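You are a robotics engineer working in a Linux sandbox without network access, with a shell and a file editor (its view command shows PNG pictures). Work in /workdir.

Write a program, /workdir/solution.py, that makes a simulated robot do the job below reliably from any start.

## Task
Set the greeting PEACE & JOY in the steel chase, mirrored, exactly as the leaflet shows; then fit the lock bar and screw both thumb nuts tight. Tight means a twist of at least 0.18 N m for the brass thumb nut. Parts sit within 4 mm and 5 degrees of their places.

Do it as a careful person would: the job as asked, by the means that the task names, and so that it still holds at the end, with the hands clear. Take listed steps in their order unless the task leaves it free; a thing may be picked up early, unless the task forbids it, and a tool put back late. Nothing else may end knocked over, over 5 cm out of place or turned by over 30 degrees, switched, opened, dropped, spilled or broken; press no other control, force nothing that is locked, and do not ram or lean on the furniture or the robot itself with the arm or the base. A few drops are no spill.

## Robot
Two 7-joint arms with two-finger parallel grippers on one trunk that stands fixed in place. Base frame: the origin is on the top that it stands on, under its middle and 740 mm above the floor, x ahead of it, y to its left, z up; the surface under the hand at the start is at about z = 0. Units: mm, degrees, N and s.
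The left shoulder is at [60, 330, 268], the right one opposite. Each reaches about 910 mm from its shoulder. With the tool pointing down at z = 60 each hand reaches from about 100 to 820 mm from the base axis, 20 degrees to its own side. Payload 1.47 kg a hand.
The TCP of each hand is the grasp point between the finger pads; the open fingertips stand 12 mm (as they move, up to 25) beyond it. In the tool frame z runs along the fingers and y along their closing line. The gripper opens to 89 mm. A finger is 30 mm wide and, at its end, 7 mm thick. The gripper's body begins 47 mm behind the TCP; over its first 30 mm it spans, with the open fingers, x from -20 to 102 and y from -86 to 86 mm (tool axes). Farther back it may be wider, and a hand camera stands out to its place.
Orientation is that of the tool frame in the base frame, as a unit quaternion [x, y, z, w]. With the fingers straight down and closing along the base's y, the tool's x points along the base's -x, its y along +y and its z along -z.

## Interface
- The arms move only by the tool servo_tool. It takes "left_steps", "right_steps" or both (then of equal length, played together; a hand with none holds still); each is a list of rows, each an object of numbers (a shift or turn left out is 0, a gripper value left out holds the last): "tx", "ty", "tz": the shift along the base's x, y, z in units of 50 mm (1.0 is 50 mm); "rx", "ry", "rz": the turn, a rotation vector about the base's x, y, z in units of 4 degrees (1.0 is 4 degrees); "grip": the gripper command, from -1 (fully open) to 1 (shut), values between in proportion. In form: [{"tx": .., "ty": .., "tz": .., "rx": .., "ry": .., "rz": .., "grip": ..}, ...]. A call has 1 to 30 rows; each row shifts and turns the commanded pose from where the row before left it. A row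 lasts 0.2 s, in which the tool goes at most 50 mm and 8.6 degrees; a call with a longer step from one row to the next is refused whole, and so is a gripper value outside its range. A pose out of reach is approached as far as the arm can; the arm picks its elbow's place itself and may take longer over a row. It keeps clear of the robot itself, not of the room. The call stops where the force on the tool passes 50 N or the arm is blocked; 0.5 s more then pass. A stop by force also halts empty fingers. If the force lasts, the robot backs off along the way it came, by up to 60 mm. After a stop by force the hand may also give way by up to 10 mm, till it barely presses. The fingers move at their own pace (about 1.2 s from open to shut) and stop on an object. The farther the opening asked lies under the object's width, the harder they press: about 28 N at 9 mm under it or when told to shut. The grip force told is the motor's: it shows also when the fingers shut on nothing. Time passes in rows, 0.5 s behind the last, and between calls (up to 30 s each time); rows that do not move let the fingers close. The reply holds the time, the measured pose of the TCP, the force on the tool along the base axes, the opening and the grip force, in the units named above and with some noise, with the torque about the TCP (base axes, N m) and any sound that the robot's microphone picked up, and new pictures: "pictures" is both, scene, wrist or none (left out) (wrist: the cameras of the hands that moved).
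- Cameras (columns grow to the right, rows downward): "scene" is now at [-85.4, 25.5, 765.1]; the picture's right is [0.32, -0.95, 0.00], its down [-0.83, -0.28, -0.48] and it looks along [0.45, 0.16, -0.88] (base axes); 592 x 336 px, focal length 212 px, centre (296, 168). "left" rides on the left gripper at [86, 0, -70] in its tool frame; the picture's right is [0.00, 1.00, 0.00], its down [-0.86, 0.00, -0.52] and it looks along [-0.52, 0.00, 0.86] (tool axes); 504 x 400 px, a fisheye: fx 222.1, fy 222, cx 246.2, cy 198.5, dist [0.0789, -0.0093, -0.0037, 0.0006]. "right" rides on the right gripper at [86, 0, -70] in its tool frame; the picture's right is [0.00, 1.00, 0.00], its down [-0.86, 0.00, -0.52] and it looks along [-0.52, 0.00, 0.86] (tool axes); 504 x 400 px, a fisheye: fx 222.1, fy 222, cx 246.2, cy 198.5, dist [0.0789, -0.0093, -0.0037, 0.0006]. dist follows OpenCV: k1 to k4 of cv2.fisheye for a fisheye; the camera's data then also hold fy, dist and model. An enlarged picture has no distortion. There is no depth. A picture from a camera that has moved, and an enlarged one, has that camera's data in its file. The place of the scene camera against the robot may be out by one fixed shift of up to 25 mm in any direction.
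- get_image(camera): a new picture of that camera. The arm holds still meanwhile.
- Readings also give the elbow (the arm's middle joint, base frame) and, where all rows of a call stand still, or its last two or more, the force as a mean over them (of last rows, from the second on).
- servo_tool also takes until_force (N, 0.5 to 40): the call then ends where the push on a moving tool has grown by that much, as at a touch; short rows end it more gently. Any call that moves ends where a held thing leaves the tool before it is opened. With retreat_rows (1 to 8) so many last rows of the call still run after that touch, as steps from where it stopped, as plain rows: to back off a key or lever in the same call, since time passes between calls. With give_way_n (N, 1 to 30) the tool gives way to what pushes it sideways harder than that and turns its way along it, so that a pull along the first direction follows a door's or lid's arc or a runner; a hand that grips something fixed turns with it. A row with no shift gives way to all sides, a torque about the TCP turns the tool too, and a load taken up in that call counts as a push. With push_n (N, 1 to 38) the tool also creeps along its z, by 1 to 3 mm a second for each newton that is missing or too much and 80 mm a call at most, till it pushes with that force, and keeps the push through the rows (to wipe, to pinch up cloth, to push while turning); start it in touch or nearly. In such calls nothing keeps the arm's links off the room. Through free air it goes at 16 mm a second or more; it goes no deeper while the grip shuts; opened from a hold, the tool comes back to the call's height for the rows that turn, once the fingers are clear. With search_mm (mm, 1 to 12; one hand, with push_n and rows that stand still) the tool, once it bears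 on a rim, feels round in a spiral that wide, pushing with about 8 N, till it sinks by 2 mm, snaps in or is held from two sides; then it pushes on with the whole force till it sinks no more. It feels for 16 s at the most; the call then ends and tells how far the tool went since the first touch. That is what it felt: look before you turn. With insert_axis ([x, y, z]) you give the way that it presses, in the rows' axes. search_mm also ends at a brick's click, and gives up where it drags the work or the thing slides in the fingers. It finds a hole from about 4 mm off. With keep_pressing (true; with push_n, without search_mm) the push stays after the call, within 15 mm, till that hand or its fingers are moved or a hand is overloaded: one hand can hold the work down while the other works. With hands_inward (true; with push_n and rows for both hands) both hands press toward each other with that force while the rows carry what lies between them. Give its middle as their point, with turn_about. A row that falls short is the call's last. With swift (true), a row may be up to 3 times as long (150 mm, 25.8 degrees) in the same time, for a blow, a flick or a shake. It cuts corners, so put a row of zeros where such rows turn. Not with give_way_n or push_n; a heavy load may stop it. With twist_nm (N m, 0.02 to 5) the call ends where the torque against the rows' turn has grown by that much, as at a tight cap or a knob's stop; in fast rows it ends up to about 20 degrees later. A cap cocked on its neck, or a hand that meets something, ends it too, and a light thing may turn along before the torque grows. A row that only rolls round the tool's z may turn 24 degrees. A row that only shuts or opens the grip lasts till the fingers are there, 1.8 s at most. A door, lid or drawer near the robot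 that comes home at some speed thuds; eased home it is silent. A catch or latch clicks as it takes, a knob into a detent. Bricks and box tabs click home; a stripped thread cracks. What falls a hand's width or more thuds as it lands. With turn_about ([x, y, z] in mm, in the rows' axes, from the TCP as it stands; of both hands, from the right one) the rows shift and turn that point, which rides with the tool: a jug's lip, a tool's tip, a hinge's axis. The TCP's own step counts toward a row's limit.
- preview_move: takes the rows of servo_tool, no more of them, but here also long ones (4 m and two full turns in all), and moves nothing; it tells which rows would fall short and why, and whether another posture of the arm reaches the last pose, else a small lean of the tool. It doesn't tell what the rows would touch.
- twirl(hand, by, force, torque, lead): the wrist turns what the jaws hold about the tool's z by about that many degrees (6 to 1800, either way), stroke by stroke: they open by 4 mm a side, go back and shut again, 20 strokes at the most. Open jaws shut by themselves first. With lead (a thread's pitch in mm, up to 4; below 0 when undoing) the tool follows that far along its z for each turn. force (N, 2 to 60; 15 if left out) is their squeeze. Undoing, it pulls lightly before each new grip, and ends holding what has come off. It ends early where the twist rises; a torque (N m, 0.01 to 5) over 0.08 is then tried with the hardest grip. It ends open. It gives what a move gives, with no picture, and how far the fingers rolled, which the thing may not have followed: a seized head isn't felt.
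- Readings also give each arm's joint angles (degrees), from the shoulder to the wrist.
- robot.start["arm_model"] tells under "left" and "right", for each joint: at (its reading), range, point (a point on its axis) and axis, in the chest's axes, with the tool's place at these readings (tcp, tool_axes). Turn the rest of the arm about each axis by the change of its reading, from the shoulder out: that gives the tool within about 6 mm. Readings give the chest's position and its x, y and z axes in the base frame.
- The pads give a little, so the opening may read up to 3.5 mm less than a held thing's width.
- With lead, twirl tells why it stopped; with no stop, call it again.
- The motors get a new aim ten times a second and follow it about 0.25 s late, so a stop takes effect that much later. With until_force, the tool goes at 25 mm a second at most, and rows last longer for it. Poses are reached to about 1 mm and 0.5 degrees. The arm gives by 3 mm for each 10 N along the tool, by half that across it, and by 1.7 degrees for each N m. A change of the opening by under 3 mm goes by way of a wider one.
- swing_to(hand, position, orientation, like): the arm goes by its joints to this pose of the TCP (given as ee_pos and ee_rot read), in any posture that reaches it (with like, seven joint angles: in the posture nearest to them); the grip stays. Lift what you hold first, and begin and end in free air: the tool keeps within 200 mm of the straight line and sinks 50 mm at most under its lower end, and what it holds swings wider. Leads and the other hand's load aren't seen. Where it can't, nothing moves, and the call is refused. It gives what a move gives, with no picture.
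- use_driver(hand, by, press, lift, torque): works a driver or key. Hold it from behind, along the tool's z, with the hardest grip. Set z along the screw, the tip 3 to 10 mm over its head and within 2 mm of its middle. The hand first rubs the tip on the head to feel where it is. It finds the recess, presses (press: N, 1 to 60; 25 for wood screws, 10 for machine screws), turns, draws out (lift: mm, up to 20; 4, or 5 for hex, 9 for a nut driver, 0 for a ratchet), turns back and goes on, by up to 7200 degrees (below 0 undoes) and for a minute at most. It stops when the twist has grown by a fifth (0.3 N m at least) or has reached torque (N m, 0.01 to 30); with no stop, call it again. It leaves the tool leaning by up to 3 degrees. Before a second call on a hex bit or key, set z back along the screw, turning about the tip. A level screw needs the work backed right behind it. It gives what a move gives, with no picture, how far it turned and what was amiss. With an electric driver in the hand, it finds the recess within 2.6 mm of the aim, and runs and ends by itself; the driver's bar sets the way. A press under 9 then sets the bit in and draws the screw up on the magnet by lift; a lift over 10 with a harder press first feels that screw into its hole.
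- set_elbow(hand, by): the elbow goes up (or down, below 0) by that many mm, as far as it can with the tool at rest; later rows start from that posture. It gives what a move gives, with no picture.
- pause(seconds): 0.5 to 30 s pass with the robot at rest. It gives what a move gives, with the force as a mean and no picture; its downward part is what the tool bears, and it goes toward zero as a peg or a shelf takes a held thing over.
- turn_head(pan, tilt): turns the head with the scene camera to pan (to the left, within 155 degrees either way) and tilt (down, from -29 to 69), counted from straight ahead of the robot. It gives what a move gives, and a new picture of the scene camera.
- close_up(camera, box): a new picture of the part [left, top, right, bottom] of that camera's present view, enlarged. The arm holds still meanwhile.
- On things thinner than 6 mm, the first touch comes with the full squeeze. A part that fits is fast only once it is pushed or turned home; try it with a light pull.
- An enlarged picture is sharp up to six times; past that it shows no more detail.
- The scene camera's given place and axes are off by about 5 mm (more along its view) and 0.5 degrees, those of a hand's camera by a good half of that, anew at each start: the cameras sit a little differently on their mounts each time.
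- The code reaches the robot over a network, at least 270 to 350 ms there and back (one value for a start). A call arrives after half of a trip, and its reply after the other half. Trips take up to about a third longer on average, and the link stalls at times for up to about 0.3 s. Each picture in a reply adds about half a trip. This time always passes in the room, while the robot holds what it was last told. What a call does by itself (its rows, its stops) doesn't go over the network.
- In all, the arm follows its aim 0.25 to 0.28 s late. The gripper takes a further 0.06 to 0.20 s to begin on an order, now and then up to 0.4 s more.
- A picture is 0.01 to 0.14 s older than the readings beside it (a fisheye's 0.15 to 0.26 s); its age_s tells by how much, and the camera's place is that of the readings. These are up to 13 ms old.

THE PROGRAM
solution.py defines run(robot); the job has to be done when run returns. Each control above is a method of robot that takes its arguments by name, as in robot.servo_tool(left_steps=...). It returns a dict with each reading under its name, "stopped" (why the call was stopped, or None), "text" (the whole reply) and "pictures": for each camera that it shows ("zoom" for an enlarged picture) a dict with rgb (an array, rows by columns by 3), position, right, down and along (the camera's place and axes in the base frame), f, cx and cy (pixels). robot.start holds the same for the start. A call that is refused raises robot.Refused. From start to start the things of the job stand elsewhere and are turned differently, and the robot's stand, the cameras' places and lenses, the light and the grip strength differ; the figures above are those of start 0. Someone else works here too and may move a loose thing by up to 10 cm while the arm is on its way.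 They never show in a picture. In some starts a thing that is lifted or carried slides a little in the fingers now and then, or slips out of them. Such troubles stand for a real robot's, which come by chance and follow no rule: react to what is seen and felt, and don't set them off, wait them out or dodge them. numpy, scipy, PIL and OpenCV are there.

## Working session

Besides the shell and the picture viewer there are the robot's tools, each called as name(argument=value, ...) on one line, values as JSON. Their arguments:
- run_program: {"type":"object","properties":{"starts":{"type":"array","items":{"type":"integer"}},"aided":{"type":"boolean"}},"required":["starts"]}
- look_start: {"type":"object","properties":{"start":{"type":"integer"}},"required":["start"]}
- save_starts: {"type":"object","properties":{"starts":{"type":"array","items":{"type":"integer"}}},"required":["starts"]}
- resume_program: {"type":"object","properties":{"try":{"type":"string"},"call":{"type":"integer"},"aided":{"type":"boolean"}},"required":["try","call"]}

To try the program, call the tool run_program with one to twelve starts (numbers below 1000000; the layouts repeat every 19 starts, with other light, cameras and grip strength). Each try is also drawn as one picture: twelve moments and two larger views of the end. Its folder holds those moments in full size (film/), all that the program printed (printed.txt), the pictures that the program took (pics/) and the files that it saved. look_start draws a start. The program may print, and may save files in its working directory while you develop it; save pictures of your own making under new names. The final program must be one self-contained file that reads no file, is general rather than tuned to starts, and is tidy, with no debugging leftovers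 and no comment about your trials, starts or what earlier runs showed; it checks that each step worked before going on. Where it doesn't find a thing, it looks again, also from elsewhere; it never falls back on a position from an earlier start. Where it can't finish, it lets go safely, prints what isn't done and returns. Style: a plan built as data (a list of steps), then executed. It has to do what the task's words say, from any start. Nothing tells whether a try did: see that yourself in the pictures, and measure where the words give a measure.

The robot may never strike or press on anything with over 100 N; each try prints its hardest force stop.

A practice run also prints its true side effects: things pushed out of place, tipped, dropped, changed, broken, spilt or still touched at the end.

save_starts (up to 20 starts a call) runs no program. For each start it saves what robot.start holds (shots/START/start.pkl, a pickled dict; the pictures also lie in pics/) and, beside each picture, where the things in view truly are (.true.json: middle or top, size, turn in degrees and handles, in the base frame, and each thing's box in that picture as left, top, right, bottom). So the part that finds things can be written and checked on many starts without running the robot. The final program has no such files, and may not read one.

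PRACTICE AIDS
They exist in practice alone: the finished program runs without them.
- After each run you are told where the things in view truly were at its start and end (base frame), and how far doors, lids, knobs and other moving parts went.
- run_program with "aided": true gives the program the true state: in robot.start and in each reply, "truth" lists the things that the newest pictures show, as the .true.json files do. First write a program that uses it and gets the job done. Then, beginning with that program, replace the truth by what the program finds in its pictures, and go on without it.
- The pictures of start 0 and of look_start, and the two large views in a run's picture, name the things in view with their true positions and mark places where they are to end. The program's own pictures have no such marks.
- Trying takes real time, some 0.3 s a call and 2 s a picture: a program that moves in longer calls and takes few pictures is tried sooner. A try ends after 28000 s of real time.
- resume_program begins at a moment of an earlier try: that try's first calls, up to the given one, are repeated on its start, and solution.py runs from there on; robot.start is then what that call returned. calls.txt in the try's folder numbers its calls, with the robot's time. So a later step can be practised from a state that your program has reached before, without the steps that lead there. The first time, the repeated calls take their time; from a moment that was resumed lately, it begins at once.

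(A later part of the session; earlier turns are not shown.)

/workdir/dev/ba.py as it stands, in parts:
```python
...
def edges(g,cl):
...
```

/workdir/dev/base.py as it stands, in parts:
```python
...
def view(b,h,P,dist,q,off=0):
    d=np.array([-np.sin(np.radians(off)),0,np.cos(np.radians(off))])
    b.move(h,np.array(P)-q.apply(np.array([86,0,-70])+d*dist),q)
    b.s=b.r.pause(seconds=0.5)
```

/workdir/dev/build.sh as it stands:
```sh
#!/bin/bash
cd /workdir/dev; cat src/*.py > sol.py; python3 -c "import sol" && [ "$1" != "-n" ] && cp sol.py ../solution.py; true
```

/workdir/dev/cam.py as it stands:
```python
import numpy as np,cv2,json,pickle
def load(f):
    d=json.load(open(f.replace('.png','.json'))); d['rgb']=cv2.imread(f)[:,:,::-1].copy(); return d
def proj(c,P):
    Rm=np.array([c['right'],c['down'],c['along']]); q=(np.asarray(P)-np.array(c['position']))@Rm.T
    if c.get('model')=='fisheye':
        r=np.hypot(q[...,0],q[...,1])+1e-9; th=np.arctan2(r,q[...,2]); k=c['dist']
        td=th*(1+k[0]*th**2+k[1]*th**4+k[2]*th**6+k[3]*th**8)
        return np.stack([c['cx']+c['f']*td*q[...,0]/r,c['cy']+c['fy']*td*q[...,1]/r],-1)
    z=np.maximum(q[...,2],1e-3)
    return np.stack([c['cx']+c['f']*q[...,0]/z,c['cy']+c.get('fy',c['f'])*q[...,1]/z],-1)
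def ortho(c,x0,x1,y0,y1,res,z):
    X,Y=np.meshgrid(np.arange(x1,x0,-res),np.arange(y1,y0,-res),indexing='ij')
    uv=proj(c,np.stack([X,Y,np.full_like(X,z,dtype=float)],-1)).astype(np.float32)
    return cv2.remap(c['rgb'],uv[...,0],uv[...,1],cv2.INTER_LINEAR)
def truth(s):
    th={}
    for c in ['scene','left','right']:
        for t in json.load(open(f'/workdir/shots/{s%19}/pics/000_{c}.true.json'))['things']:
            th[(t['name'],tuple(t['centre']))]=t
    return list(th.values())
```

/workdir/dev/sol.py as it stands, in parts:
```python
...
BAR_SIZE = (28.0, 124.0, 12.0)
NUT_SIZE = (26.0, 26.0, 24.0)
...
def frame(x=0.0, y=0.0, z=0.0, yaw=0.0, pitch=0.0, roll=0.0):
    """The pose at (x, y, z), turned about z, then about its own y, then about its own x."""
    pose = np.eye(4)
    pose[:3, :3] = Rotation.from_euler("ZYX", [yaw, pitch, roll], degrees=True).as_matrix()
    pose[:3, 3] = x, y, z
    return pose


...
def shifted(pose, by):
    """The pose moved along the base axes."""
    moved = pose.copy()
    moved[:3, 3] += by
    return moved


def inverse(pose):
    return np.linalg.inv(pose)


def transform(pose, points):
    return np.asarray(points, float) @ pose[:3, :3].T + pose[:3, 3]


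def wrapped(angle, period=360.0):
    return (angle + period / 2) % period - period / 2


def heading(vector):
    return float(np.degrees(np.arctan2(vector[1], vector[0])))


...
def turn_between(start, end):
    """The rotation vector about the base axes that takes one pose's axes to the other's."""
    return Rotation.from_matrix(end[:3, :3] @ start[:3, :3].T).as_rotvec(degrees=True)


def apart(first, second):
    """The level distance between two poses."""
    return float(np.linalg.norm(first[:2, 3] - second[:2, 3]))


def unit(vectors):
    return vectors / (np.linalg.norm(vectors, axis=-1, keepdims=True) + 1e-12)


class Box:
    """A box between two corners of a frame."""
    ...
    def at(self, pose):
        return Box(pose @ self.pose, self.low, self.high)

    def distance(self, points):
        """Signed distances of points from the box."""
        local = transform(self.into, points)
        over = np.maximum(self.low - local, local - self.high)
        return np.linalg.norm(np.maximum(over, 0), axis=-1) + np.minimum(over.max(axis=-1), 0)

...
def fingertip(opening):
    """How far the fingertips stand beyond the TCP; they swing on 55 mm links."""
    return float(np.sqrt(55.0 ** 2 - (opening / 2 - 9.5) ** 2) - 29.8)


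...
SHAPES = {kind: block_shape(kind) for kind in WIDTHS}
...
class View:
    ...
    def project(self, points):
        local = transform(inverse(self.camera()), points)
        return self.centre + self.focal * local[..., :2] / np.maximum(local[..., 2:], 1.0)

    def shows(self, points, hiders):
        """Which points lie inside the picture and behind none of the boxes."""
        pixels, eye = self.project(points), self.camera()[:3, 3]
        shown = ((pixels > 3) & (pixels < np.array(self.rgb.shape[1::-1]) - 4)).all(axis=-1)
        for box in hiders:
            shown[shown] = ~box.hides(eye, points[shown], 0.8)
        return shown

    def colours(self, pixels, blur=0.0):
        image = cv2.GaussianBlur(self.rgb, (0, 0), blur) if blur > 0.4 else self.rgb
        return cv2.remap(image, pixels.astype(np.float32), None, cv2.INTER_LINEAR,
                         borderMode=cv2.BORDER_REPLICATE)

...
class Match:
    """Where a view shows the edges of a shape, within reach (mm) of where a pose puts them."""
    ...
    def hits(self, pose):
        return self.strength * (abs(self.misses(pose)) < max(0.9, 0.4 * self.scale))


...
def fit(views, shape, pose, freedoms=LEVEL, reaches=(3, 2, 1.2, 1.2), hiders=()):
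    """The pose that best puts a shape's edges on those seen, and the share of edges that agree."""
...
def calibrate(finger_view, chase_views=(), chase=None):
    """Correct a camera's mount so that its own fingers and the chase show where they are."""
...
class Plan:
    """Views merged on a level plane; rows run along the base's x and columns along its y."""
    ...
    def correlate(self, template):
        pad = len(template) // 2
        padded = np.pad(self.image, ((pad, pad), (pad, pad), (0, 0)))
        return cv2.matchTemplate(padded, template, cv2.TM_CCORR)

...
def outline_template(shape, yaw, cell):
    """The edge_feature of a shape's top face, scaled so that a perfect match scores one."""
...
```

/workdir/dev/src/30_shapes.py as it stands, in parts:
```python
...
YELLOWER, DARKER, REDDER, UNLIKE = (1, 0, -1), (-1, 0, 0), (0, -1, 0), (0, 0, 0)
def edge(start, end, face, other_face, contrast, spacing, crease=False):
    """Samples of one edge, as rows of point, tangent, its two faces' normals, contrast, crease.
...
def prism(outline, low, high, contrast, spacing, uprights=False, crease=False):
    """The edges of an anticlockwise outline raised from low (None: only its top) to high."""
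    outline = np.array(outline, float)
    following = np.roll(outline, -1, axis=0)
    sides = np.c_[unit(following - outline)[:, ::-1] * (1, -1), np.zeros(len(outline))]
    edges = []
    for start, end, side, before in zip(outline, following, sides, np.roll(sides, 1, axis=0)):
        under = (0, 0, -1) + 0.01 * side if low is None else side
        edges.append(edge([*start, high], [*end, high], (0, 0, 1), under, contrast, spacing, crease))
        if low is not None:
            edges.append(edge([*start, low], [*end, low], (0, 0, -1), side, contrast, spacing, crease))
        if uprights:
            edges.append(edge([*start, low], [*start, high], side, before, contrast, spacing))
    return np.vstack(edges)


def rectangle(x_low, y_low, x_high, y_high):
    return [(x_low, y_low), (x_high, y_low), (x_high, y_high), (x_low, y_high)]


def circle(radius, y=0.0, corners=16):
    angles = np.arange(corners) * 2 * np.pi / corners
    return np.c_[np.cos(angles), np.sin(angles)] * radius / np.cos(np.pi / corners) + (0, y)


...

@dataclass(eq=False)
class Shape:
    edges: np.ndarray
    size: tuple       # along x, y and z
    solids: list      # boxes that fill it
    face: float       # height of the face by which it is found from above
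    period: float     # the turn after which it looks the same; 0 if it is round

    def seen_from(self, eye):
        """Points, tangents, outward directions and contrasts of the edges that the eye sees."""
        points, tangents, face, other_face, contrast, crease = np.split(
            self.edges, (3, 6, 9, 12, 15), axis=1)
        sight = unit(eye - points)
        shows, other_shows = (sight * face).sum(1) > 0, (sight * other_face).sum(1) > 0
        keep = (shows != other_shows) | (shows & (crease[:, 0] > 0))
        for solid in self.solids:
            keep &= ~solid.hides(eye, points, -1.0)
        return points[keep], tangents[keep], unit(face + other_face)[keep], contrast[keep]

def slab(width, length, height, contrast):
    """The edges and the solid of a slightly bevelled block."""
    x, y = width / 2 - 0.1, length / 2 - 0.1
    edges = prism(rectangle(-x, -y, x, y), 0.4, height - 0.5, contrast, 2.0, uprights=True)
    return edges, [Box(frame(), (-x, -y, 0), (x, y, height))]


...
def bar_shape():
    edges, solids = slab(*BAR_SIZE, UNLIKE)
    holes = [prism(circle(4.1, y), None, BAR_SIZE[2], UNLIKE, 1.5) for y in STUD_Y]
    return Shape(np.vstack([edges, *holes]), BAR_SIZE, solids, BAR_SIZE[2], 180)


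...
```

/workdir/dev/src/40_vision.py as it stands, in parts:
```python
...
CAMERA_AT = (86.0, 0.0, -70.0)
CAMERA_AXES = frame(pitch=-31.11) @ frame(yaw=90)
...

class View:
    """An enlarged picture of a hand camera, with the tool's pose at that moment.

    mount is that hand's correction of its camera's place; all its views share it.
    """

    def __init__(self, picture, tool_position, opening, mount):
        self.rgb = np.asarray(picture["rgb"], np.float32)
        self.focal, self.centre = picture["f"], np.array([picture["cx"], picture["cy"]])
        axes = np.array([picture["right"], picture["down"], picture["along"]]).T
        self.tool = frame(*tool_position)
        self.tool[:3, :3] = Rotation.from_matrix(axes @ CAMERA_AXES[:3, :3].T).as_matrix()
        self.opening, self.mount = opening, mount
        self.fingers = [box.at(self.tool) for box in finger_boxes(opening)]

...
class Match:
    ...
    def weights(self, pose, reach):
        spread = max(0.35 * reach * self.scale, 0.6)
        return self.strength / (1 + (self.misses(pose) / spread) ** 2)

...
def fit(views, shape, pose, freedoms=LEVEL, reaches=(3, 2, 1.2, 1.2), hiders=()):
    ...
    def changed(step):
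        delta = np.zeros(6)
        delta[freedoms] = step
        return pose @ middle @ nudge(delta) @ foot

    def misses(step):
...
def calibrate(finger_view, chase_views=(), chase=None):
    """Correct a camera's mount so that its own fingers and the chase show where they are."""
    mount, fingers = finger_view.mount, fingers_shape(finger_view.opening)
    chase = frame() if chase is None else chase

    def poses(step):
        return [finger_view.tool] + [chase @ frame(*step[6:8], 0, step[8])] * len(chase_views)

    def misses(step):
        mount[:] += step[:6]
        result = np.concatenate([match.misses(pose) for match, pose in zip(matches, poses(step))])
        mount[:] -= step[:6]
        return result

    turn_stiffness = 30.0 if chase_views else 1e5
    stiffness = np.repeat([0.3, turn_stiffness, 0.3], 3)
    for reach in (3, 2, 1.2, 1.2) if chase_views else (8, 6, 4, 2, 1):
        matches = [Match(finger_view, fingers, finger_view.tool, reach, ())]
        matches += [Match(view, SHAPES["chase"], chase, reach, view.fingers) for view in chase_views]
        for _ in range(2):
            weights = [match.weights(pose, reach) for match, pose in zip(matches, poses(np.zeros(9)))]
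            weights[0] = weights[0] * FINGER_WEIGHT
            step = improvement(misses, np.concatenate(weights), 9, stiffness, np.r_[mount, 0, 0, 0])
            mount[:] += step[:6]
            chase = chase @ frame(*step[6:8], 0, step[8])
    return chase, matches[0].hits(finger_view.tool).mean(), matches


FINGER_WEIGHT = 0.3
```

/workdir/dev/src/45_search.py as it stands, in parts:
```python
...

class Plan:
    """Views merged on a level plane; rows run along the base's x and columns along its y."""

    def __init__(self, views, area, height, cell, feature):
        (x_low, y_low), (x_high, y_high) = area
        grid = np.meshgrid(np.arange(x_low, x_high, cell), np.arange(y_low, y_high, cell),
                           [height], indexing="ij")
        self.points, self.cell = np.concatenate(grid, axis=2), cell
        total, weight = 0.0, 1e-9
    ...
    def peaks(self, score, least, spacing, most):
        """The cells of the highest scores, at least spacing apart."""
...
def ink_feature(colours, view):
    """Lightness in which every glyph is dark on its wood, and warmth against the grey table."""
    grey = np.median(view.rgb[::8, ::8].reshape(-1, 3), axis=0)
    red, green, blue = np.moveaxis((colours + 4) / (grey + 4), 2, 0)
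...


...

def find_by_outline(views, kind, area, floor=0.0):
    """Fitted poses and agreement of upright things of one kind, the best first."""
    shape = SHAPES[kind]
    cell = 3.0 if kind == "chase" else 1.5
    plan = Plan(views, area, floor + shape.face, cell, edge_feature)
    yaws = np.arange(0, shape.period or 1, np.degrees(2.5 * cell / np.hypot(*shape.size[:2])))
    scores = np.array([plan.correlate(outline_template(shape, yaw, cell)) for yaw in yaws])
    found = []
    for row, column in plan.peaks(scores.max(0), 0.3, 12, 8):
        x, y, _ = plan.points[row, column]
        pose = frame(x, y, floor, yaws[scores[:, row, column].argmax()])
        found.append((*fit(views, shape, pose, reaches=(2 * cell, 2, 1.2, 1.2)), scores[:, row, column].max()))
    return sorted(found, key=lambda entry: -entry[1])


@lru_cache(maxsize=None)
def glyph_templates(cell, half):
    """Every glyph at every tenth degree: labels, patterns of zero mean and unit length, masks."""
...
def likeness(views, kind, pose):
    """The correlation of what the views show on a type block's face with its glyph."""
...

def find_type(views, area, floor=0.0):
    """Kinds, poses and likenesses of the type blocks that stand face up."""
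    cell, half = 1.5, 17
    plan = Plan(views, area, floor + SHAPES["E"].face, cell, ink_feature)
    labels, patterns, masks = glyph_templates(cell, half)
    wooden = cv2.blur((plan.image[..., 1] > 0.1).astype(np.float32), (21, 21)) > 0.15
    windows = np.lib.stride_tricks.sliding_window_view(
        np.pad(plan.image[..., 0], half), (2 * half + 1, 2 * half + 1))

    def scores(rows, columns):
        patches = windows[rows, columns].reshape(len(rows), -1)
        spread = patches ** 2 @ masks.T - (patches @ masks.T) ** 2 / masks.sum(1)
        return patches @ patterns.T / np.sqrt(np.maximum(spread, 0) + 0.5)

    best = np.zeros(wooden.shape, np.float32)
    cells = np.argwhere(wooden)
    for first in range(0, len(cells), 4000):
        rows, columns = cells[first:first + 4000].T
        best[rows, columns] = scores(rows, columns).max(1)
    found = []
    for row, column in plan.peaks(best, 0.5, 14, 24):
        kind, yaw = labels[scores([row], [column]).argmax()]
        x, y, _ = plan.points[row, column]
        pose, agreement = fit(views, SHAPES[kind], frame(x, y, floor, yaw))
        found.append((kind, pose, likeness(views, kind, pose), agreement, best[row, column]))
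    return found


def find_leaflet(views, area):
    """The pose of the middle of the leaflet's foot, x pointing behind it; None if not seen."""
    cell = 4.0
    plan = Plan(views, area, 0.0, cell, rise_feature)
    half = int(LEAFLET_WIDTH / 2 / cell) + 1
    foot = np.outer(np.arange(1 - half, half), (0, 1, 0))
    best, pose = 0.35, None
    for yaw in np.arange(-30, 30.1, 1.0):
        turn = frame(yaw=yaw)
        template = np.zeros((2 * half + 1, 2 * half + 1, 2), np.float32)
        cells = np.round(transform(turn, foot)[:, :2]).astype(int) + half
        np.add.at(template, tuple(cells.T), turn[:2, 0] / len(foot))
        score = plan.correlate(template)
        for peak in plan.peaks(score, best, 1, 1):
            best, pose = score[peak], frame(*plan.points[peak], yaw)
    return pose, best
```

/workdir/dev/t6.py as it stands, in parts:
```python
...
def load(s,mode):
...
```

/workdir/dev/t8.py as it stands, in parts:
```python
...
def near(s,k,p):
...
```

View /workdir/dev/a.png

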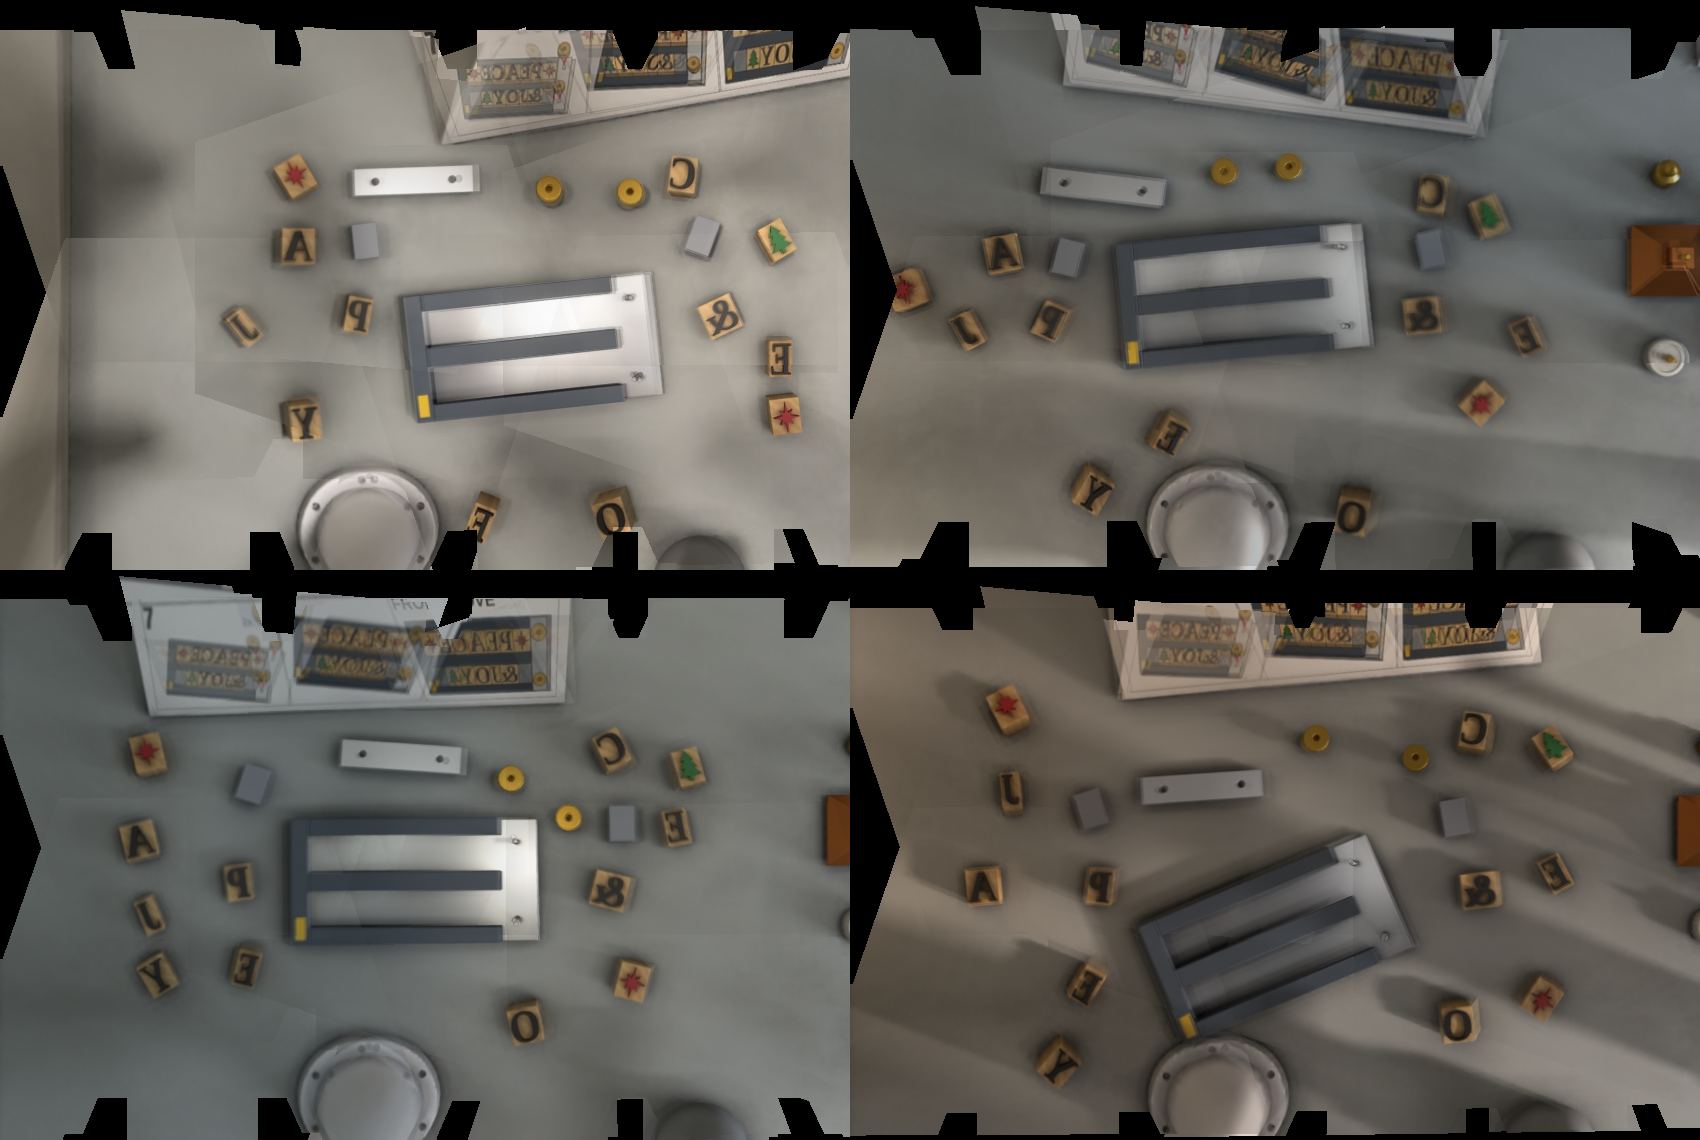

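```bash
cd /workdir/dev
cat > t10.py <<'EOF'
from t8 import *
ims=[]
for s in range(10):
    M,V,F=load(s,'ee')
    for h in M: calibrate(F[h])
    A=V['left']+V['right']; t=[t for t in truth(s) if 'chase' in t['name']][0]; c=frame(*t['centre'][:2],0,t['yaw'])
    for h in M: c,_,_=calibrate(F[h],V[h],c)
    ar=((30,-230),(600,0)); P=Plan(A,ar,21.5,1.5,ink_feature); w=cv2.blur(P.image[...,1],(13,13))
    sc=P2=Plan(A,ar,23.4,1.5,edge_feature).correlate(outline_template(SHAPES['nut'],0,1.5))*(w>.2)
    i=np.unravel_index(sc.argmax(),sc.shape); p,a=fit(A,SHAPES['nut'],frame(*P.points[i][:2])); print(s,p[:2,3],sc.max(),a,'chase',fit(A,SHAPES['chase'],c)[1])
    if s==5:
        t=[t for t in truth(s) if 'bar' in t['name']][0]; b=fit(A,SHAPES['bar'],frame(*t['centre'][:2],0,t['yaw']))[0]
        t=[t for t in truth(s) if 'spacer' in t['name']][0]; sp=fit(A,SHAPES['spacer'],frame(*t['centre'][:2],0,t['yaw']))[0]
        n=fit(A,SHAPES['nut'],frame(433,260))[0]
        for k,q in(('nut',p),('nut',n),('bar',b),('spacer',sp),('chase',c)):
            ms=sorted([Match(v,SHAPES[k],q,1.2,v.fingers) for v in A],key=lambda m:-m.share)[:2]
            for m in ms:
                if m.share==0: ims.append(np.zeros((400,400,3),np.uint8)); continue
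                px=m.view.project(transform(q,m.points)); c0=(px.min(0)+px.max(0))/2; z=400/(np.ptp(px,axis=0).max()+16)
                im=cv2.warpAffine(m.view.rgb[...,::-1],np.array([[z,0,200-z*c0[0]],[0,z,200-z*c0[1]]]),(400,400),flags=cv2.INTER_CUBIC).clip(0,255).astype(np.uint8)
                for u,hh in zip(px,m.hits(q)): cv2.circle(im,tuple(((u-c0)*z+200).round().astype(int).tolist()),1,(0,int(255*hh),int(255*(1-hh))),-1)
                ims.append(im)
cv2.imwrite('a.png',np.vstack([np.hstack(ims[::2]),np.hstack(ims[1::2])]))
EOF
python3 t10.py | sed 's/array//g'
```

```text
0 [146.28 -51.5 ] 0.5658062 0.17882967622437 chase 0.9601827676240209
1 [ 426.43 -165.54] 0.86787856 0.6229508196721312 chase 0.821548284020305
2 [ 426.36 -165.52] 0.87428766 0.5737704918032787 chase 0.767058153292366
3 [ 362.62 -184.12] 0.29602015 0.20263443599538694 chase 0.972427706792199
4 [177.45 -85.42] 0.5002519 0.13389820538109126 chase 0.9525745257452575
5 [ 426.15 -116.54] 0.85213494 0.45528455284552843 chase 0.7699098151403894
6 [ 425.74 -165.26] 0.9227934 0.5901639344262295 chase 0.8091576428044535
7 [ 427.   -164.22] 0.91041684 0.6065573770491803 chase 0.895988016418252
8 [ 426.18 -164.91] 0.8950319 0.5901639344262295 chase 0.9238053141764583
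9 [ 426.03 -165.21] 0.9008688 0.5737704918032787 chase 0.6824045956526115
```

View /workdir/dev/a.png

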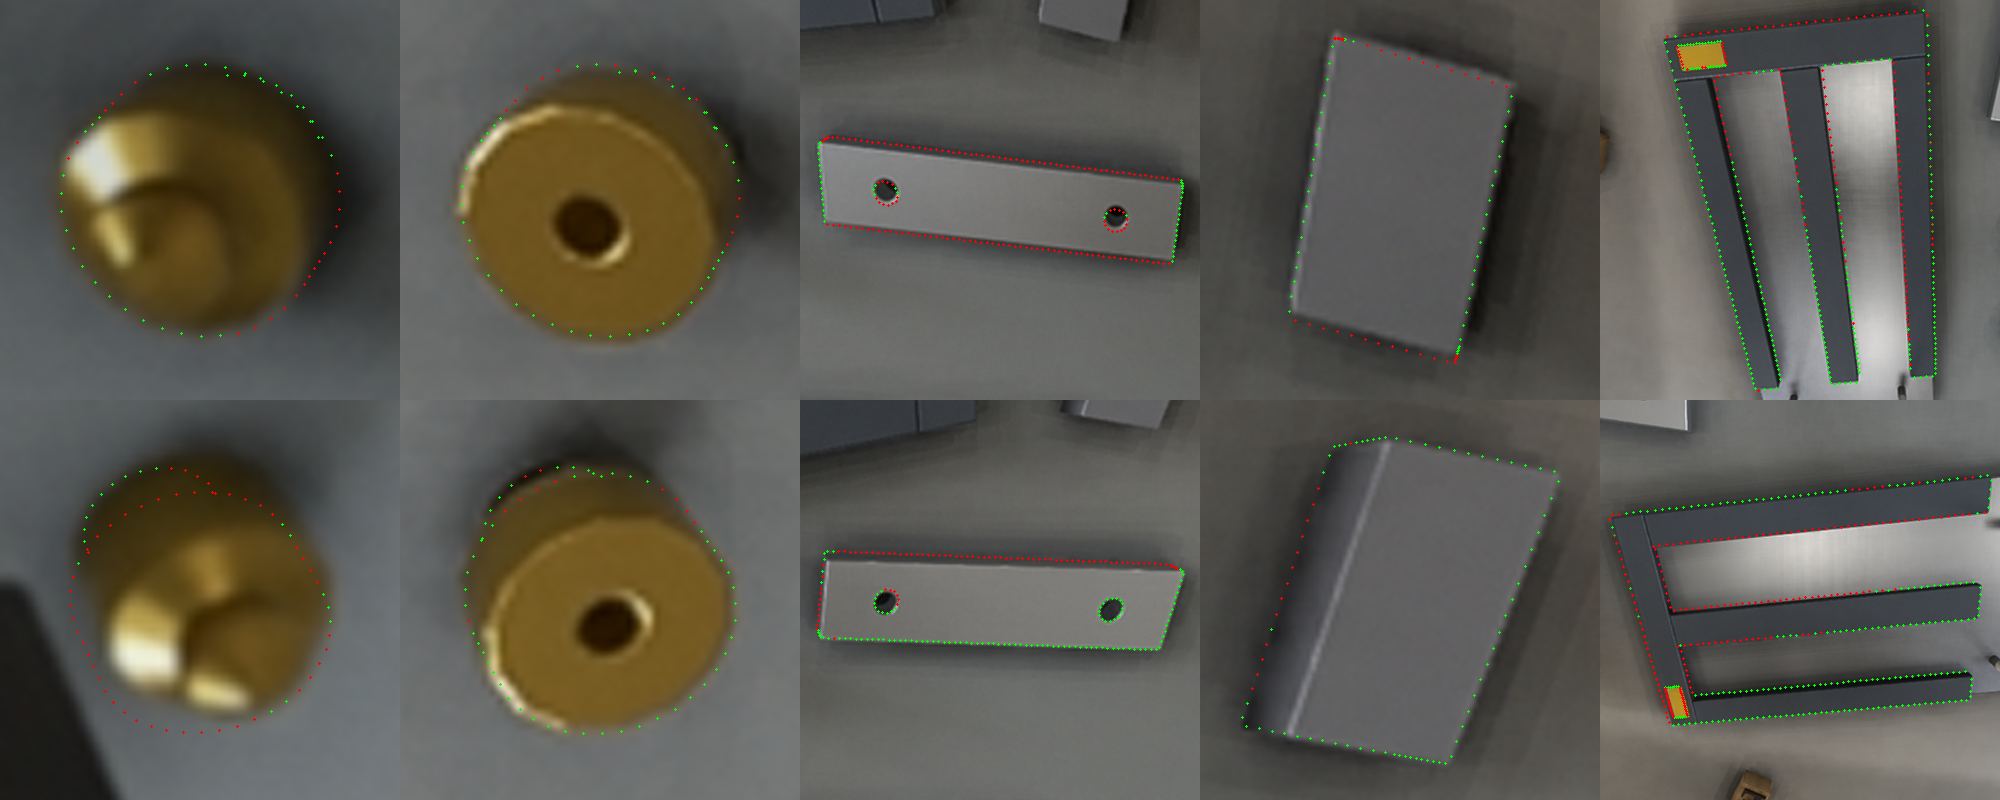

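```bash
cd /workdir/dev && python3 - <<'EOF'
p='src/30_shapes.py'; s=open(p).read()
s=s.replace("""            edges.append(edge([*start, low], [*end, low], (0, 0, -1), side, contrast, spacing, crease))""","""            edges.append(edge([*start, low], [*end, low], (0, 0, -1), side, contrast, spacing))""")
s=s.replace("""    edges = prism(rectangle(-x, -y, x, y), 0.4, height - 0.5, contrast, 2.0, uprights=True)
""","""    edges = prism(rectangle(-x, -y, x, y), 0.4, height - 0.5, contrast, 2.0, uprights=True,
                  crease=contrast == UNLIKE)
""")
s=s.replace("""    return Shape(np.vstack([edges, *holes]), BAR_SIZE, solids, BAR_SIZE[2], 180)""","""    top = edges[edges[:, 2] > BAR_SIZE[2] - 0.7]
    return Shape(np.vstack([top, *holes]), BAR_SIZE, solids, BAR_SIZE[2], 180)""")
s+='''

@dataclass(eq=False)
class Part:
    kind: str
    pose: np.ndarray

    @property
    def shape(self):
        return SHAPES[self.kind]

    @property
    def middle(self):
        return transform(self.pose, (0, 0, self.shape.size[2] / 2))

    def boxes(self):
        return [solid.at(self.pose) for solid in self.shape.solids]
'''
open(p,'w').write(s)

p='src/40_vision.py'; s=open(p).read()
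s=s.replace('''    def __init__(self, picture, tool_position, opening, mount):
        self.rgb = np.asarray(picture["rgb"], np.float32)
        self.focal, self.centre = picture["f"], np.array([picture["cx"], picture["cy"]])
        axes = np.array([picture["right"], picture["down"], picture["along"]]).T
        self.tool = frame(*tool_position)
        self.tool[:3, :3] = Rotation.from_matrix(axes @ CAMERA_AXES[:3, :3].T).as_matrix()
        self.opening, self.mount = opening, mount
''','''    def __init__(self, picture, tool, opening, mount):
        self.rgb = np.asarray(picture["rgb"], np.float32)
        self.focal, self.centre = picture["f"], np.array([picture["cx"], picture["cy"]])
        self.tool, self.opening, self.mount = tool, opening, mount
''')
s=s.replace('''class View:
''','''def tool_behind(picture):
    """The tool's pose according to a hand camera's data."""
    axes = np.array([picture["right"], picture["down"], picture["along"]]).T
    tool = frame(*picture["position"])
    tool[:3, :3] = Rotation.from_matrix(axes @ CAMERA_AXES[:3, :3].T).as_matrix()
    return tool @ inverse(frame(*CAMERA_AT))


class View:
''')
s=s.replace("weights[0] = weights[0] * FINGER_WEIGHT","weights[0] = weights[0] * 0.3")
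s=s.replace('''    return chase, matches[0].hits(finger_view.tool).mean(), matches


FINGER_WEIGHT = 0.3
''','''    return matches[0].hits(finger_view.tool).mean() > 0.7
''')
s=s.replace('''    """Correct a camera's mount so that its own fingers and the chase show where they are."""''','''    """Correct a camera's mount till its fingers and the chase show where they are; True if so."""''')
open(p,'w').write(s)

p='src/45_search.py'; s=open(p).read()
a=s.index('def find_by_outline'); b=s.index('@lru_cache')
s=s[:a]+'''def find_by_outline(views, kind, area, floor, least, allowed=True):
    """Upright things of one kind whose outline scores at least so much, the best first."""
    shape = SHAPES[kind]
    cell = 2 * CELL if kind == "chase" else CELL
    plan = Plan(views, area, floor + shape.face, cell, edge_feature)
    yaws = np.arange(0, shape.period or 1, np.degrees(2.5 * cell / np.hypot(*shape.size[:2])))
    scores = np.array([plan.correlate(outline_template(shape, yaw, cell)) for yaw in yaws])
    for row, column in plan.peaks(scores.max(0) * allowed, least, 22, 6):
        x, y, _ = plan.points[row, column]
        pose = frame(x, y, floor, yaws[scores[:, row, column].argmax()])
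        pose, agreement = fit(views, shape, pose, reaches=(2 * cell, 2, 1.2, 1.2))
        if agreement > AGREED or kind == "chase":
            yield Part(kind, pose)


'''+s[b:]
a=s.index('def find_type'); b=s.index('def find_leaflet')
s=s[:a]+'''def find_type(views, plan, floor, allowed):
    """The type blocks that stand face up in a plan of ink_feature."""
    half = 17
    labels, patterns, masks = glyph_templates(plan.cell, half)
    windows = np.lib.stride_tricks.sliding_window_view(
        np.pad(plan.image[..., 0], half), (2 * half + 1, 2 * half + 1))

    def scores(rows, columns):
        patches = windows[rows, columns].reshape(len(rows), -1)
        spread = patches ** 2 @ masks.T - (patches @ masks.T) ** 2 / masks.sum(1)
        return patches @ patterns.T / np.sqrt(np.maximum(spread, 0) + 0.5)

    best = np.zeros(allowed.shape, np.float32)
    cells = np.argwhere(allowed)
    for first in range(0, len(cells), 4000):
        rows, columns = cells[first:first + 4000].T
        best[rows, columns] = scores(rows, columns).max(1)
    for row, column in plan.peaks(best, 0.6, 10, 40):
        kind, yaw = labels[scores([row], [column]).argmax()]
        x, y, _ = plan.points[row, column]
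        pose, agreement = fit(views, SHAPES[kind], frame(x, y, floor, yaw))
        if agreement > AGREED and likeness(views, kind, pose) > 0.55:
            yield Part(kind, pose)


def find_parts(views, area, taken, floor=0.0):
    """The kit's parts that stand upright on a floor within an area, outside the boxes taken."""
    plan = Plan(views, area, floor + SHAPES["E"].face, CELL, ink_feature)
    lightness, warmth = np.moveaxis(plan.image, 2, 0)
    mean_lightness, mean_warmth = np.moveaxis(cv2.blur(plan.image, (13, 13)), 2, 0)
    wooden = cv2.blur((warmth > 0.1).astype(np.float32), (21, 21)) > 0.2
    holed = cv2.erode(lightness, np.ones((3, 3), np.uint8)) < 0.55 * mean_lightness
    feet = plan.points * (1, 1, 0) + (0, 0, floor + 7)

    def free(parts):
        boxes = [*taken, *(box for part in parts for box in part.boxes())]
        return np.all([plan.seen, *(box.distance(feet) > 6 for box in boxes)], axis=0)

    parts = list(find_by_outline(views, "bar", area, floor, 0.75, free([])))
    parts += find_by_outline(views, "nut", area, floor, 0.75, free(parts) & (mean_warmth > 0.2) & holed)
    parts += find_type(views, plan, floor, free(parts) & wooden)
    parts += find_by_outline(views, "spacer", area, floor, 0.58, free(parts) & (mean_warmth < 0.02))
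    return parts


'''+s[b:]
s=s.replace("    return pose, best\n","    return pose\n")
s=s.replace("class Plan:","CELL = 1.5\nAGREED = 0.45   # the share of a shape's edges that must be seen where a pose puts them\n\n\nclass Plan:")
open(p,'w').write(s)
EOF
cat > src/50_hand.py <<'EOF'


# ---------------------------------------------------------------------------------------------
# The hands
# ---------------------------------------------------------------------------------------------

DOWN = frame(pitch=180)   # fingers straight down and closing along y, camera toward -x
FULL_OPENING = 89.0
WRIST_BEHIND = 247.0
WIDE_BOX, FINGER_BOX = (150, 0, 342, 240), (170, 190, 322, 300)


class Setback(Exception):
    """Something went wrong that another attempt at the step may put right."""


def hand_outline(opening):
    """Points on the hand in the tool frame, and the room that each of them needs."""
    tip, inner = fingertip(opening), opening / 2
    groups = (
        (np.linspace(-15, 15, 7), (inner, inner + 7), (tip, tip - 8), 0.8),
        (np.linspace(-10, 10, 4), (inner + 14,), (tip - 9, tip - 20), 0.0),
        ((-15, 15), (inner + 17, 55 + 0.35 * opening), (-45, -75), 6.0),
        ((-30, 30), (0, 25, 51), (-50, -150), 6.0),
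        ((70, 86, 102), (0, 13), (-55, -90), 6.0),
        ((-45, 0, 45), (0, 45), (-170, -230, -290), 10.0),
    )
    rows = np.array([(x, side * y, z, room) for xs, ys, zs, room in groups
                     for x, y, z, side in product(xs, ys, zs, (1, -1))])
    return rows[:, :3], rows[:, 3]


def clearance(poses, opening, boxes):
    """The least room to spare between the hand, at any of the poses, and the boxes."""
    outline, room = hand_outline(opening)
    points = np.array([transform(pose, outline) for pose in poses])
    return min((box.distance(points) - room).min() for box in boxes)


def as_row(shift, turn):
    values = np.r_[shift / 50.0, turn / 4.0].tolist()
    return dict(zip(("tx", "ty", "tz", "rx", "ry", "rz"), values))


class Hand:
    """One arm with its gripper and camera; readings is shared and always holds the newest."""

    def __init__(self, robot, side, readings):
        self.robot, self.side, self.readings = robot, side, readings
        self.base = np.array(robot.start["arm_model"][side]["point"][0][:2])
        self.lens = robot.start["pictures"][side]
        self.mount = np.zeros(6)
        self.offsets = []

    @property
    def pose(self):
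        pose = frame(*self.readings[f"{self.side}_ee_pos"])
        pose[:3, :3] = Rotation.from_quat(self.readings[f"{self.side}_ee_rot"]).as_matrix()
        return pose

    @property
    def opening(self):
        return self.readings[f"{self.side}_gripper_width"]

    def call(self, control, **arguments):
        reply = control(**arguments)
        self.readings.update(reply)
        return reply

    def servo(self, rows, **options):
        """Play rows, however many; returns why they were stopped, or None."""
        for first in range(0, len(rows), 30):
            steps = {f"{self.side}_steps": rows[first:first + 30]}
            stopped = self.call(self.robot.servo_tool, **steps, **options)["stopped"]
            if stopped:
                return stopped
        return None

    def rows(self, poses, stride, turn_stride=8.0):
        rows = []
        for start, end in zip([self.pose, *poses], poses):
            shift, turn = end[:3, 3] - start[:3, 3], turn_between(start, end)
            count = int(max(np.linalg.norm(shift) / stride, np.linalg.norm(turn) / turn_stride)) + 1
            rows += [as_row(shift / count, turn / count)] * count
        return rows

    def move(self, *poses, stride=45.0):
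        """Go through the poses in free air."""
        stopped = self.servo(self.rows(poses, stride))
        if stopped or np.linalg.norm(self.pose[:3, 3] - poses[-1][:3, 3]) > 12:
            raise Setback(f"the {self.side} hand did not arrive: {stopped or 'out of reach'}")

    def settle(self, pose, within=0.4):
        """Take up what is left of the way to a pose."""
        for _ in range(3):
            if apart(self.pose, pose) > within or abs(self.pose[2, 3] - pose[2, 3]) > 1:
                self.move(pose, stride=10.0)

    def feel(self, pose, force=3.0, stride=2.0):
        """Go slowly toward a pose; True if something was touched on the way."""
        return bool(self.servo(self.rows([pose], stride), until_force=force))

    def grip(self, opening):
        self.servo([{"grip": float(np.clip(1 - 2 * opening / FULL_OPENING, -1, 1))}])

    def reaches(self, poses):
        """Whether the arm can go through the poses from where it is."""
        steps = {f"{self.side}_steps": self.rows(poses, np.inf, np.inf)}
        try:
            return "fall short" not in self.robot.preview_move(**steps)["text"]
        except self.robot.Refused:
            return False

    def polar(self, pose):
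        """A pose as radius, bearing, height, spin, pitch and roll about the arm's own base.

        Spin is the yaw less the bearing; the wrist can turn to any spin short of a half turn.
        """
        out = pose[:2, 3] - self.base
        yaw, pitch, roll = Rotation.from_matrix((pose @ DOWN)[:3, :3]).as_euler("ZYX", degrees=True)
        spin = wrapped(yaw - heading(out) + 180)
        return np.array([np.linalg.norm(out), heading(out), pose[2, 3], spin, pitch, roll])

    def posed(self, polar):
        radius, bearing, height, spin, pitch, roll = polar
        around = frame(*self.base, height, bearing)
        return around @ frame(radius, 0, 0, spin - 180, pitch, roll) @ DOWN

    def arc(self, corners, fineness=1.0):
        """The poses on the way through polar corners, without the first."""
        poses = []
        for start, end in zip(corners, corners[1:]):
            radius, bearing, height, spin, pitch, roll = change = end - start
            length = np.linalg.norm([radius, np.radians(bearing) * max(start[0], end[0]), height])
            turn = np.linalg.norm([bearing + spin, pitch, roll])
            count = int(np.ceil(max(length / 44, turn / 7.9) * fineness - 1e-6))
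            poses += [self.posed(start + change * (k + 1) / count) for k in range(count)]
        return poses

    def wrist_radius(self, pose):
        return float(np.linalg.norm(transform(pose, (0, 0, -WRIST_BEHIND))[:2] - self.base))

    def look(self, box):
        picture = self.robot.close_up(camera=self.side, box=list(box))["pictures"]["zoom"]
        tool = tool_behind(picture)
        self.offsets.append(self.pose[:3, 3] - tool[:3, 3])
        return View(picture, shifted(tool, np.median(self.offsets, axis=0)), self.opening, self.mount)

    def look_at(self, point, radius):
        """An enlarged picture of what lies within a radius of a point."""
        x, y, z = transform(inverse(self.pose @ frame(*CAMERA_AT) @ CAMERA_AXES), point)
        angle = np.arctan2(np.hypot(x, y), z)
        bent = angle * np.polyval([*self.lens["dist"][::-1], 1], angle ** 2)
        middle = (self.lens["cx"], self.lens["cy"]) + self.lens["f"] * bent * unit(np.array([x, y]))
        half = self.lens["f"] * np.arctan2(radius, np.linalg.norm([x, y, z]))
        middle = np.clip(middle, half, np.array(self.lens["rgb"].shape[1::-1]) - half)
        return self.look(np.r_[middle - half, middle + half].tolist())
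EOF
./build.sh -n; sed -i 's/v=View(l\[.pic.\],l\[.read.\]\[h+._ee_pos.\],/T=tool_behind(l["pic"]); T[:3,3]=l["read"][h+"_ee_pos"]; v=View(l["pic"],T,/' t6.py
cat > t11.py <<'EOF'
from t8 import *
AREA=((20,-200),(620,720))
W={}
for s in range(10):
    M,V,F=load(s,'ee')
    for h in M: calibrate(F[h])
    A=V['left']+V['right']; t=time.time()
    c=next(find_by_outline(A,'chase',((80,0),(480,480)),0,.7))
    for h in M: calibrate(F[h],V[h],c.pose)
    lf=find_leaflet(A,((380,-250),(640,700)))
    parts=find_parts(A,AREA,c.boxes()+[Box(lf,(0,-215,0),(300,215,300))])
    W[s]=(lf,[p.pose for p in parts if p.kind=='nut'])
    print(s,len(parts),sum(near(s,p.kind,p.pose) is not None for p in parts),[(p.kind,p.pose[:2,3].round()) for p in parts if near(s,p.kind,p.pose) is None],{k:[round(fit(A,p.shape,p.pose)[1],2) for p in parts if p.kind==k] for k in('bar','spacer','nut')},round(time.time()-t,1))
pickle.dump(W,open('W.pkl','wb'))
EOF
python3 t11.py | sed 's/array//g'
```

```text
0 17 15 [('nut', ([394.,  89.])), ('nut', ([434., 166.]))] {'bar': [0.97], 'spacer': [0.8, 0.75], 'nut': [0.76, 0.66]} 11.2
1 17 15 [('nut', ([383., 167.])), ('nut', ([391., 240.]))] {'bar': [0.91], 'spacer': [0.69, 0.85], 'nut': [0.57, 0.66]} 10.8
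2 17 15 [('nut', ([414., 242.])), ('nut', ([449., 193.]))] {'bar': [0.86], 'spacer': [0.66, 0.78], 'nut': [0.64, 0.67]} 11.0
3 17 15 [('nut', ([409., 165.])), ('nut', ([447.,  79.]))] {'bar': [0.92], 'spacer': [0.66, 0.67], 'nut': [0.66, 0.72]} 11.6
4 16 14 [('nut', ([408.,  70.])), ('nut', ([411., 151.]))] {'bar': [0.71], 'spacer': [0.74, 0.7], 'nut': [0.77, 0.63]} 11.7
5 15 14 [('nut', ([433., 260.]))] {'bar': [0.67], 'spacer': [0.72, 0.59], 'nut': [0.7]} 11.5
6 17 15 [('nut', ([402., 225.])), ('nut', ([432., 174.]))] {'bar': [0.91], 'spacer': [0.75, 0.61], 'nut': [0.68, 0.66]} 11.1
7 18 15 [('nut', ([352., 130.])), ('nut', ([392., 189.])), ('nut', ([ 427., -164.]))] {'bar': [0.95], 'spacer': [0.72, 0.61], 'nut': [0.71, 0.64, 0.61]} 11.0
8 18 15 [('nut', ([436., 160.])), ('nut', ([424., 226.])), ('Y', ([115., 493.]))] {'bar': [0.98], 'spacer': [0.73, 0.76], 'nut': [0.75, 0.75]} 11.1
9 17 15 [('nut', ([412., 134.])), ('nut', ([432., 234.]))] {'bar': [0.92], 'spacer': [0.6, 0.67], 'nut': [0.78, 0.76]} 11.1
```

```bash
cd /workdir/dev && python3 - <<'EOF'
p='src/45_search.py'; s=open(p).read()
s=s.replace('''    for row, column in plan.peaks(best, 0.6, 10, 40):
        kind, yaw = labels[scores([row], [column]).argmax()]
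        x, y, _ = plan.points[row, column]
        pose, agreement = fit(views, SHAPES[kind], frame(x, y, floor, yaw))
        if agreement > AGREED and likeness(views, kind, pose) > 0.55:
            yield Part(kind, pose)
''','''    blocks = []
    for row, column in plan.peaks(best, 0.6, 10, 40):
        kind, yaw = labels[scores([row], [column]).argmax()]
        pose = frame(*plan.points[row, column, :2], floor, yaw)
        if all(apart(pose, block.pose) > 18 for block in blocks):
            pose, agreement = fit(views, SHAPES[kind], pose)
            if agreement > AGREED and likeness(views, kind, pose) > 0.55:
                blocks.append(Part(kind, pose))
    return blocks


def bore_shade(views, nut):
    """How light the middle of a nut's head is against the ring round it; a knob has no bore."""
    rings = np.array([np.c_[circle(radius), np.full(16, NUT_SIZE[2] - 1)] for radius in (1, 7)])
    points = transform(nut.pose, rings)
    shades = [view.colours(view.project(points))[..., 0] for view in views
              if view.shows(points, view.fingers).all()]
    return min((bore.mean() / np.percentile(ring, 20) for bore, ring in shades), default=1.0)
''')
s=s.replace('''    lightness, warmth = np.moveaxis(plan.image, 2, 0)
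    mean_lightness, mean_warmth = np.moveaxis(cv2.blur(plan.image, (13, 13)), 2, 0)
    wooden = cv2.blur((warmth > 0.1).astype(np.float32), (21, 21)) > 0.2
    holed = cv2.erode(lightness, np.ones((3, 3), np.uint8)) < 0.55 * mean_lightness
''','''    warmth = cv2.blur(plan.image[..., 1], (13, 13))
    wooden = cv2.blur((plan.image[..., 1] > 0.1).astype(np.float32), (21, 21)) > 0.2
''')
s=s.replace('''    parts += find_by_outline(views, "nut", area, floor, 0.75, free(parts) & (mean_warmth > 0.2) & holed)
''','''    brass = find_by_outline(views, "nut", area, floor, 0.75, free(parts) & (warmth > 0.2))
    parts += [nut for nut in brass if bore_shade(views, nut) < 0.75]
''')
s=s.replace("(mean_warmth < 0.02)","(warmth < 0.02)")
open(p,'w').write(s)
EOF
./build.sh -n; cat > t12.py <<'EOF'
from t8 import *
W=pickle.load(open('W.pkl','rb'))
for s in range(10):
    M,V,F=load(s,'ee')
    for h in M: calibrate(F[h])
    A=V['left']+V['right']
    N=W[s][1]+([frame(428,325)] if s==5 else [])+[frame(426,-116.5 if s==5 else -165)]
    N=[fit(A,SHAPES['nut'],n)[0] for n in N]
    print(s,[[round(float(bore_shade([v],Part('nut',n))),2) for v in A if bore_shade([v],Part('nut',n))!=1] for n in N])
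EOF
python3 t12.py
```

```text
0 [[0.58, 0.4, 0.46], [0.4, 0.64], [1.05]]
1 [[0.3, 0.38], [0.24, 0.17, 0.32, 0.37], [0.99]]
2 [[0.31, 0.26, 0.35, 0.38], [0.31, 0.49, 0.46], [1.0]]
3 [[0.24, 0.65, 0.38], [0.37, 0.37, 0.33], [1.02]]
4 [[0.61, 0.37, 0.37], [0.97, 0.32, 0.34], [1.01]]
5 [[0.55, 0.5, 0.43, 0.38], [0.33, 0.87, 0.46, 0.75, 0.35], [1.13, 1.09]]
6 [[0.17, 0.15, 0.22, 0.26], [0.38, 0.6], [1.02]]
7 [[0.34, 0.36, 0.35, 0.6], [0.47, 0.23, 0.5], [0.92], [0.92]]
8 [[0.33, 0.43, 0.28], [0.3, 0.26, 0.35, 0.42], [0.92]]
9 [[0.66, 0.35, 0.45], [0.4, 0.34, 0.46, 0.47], [1.06]]
```

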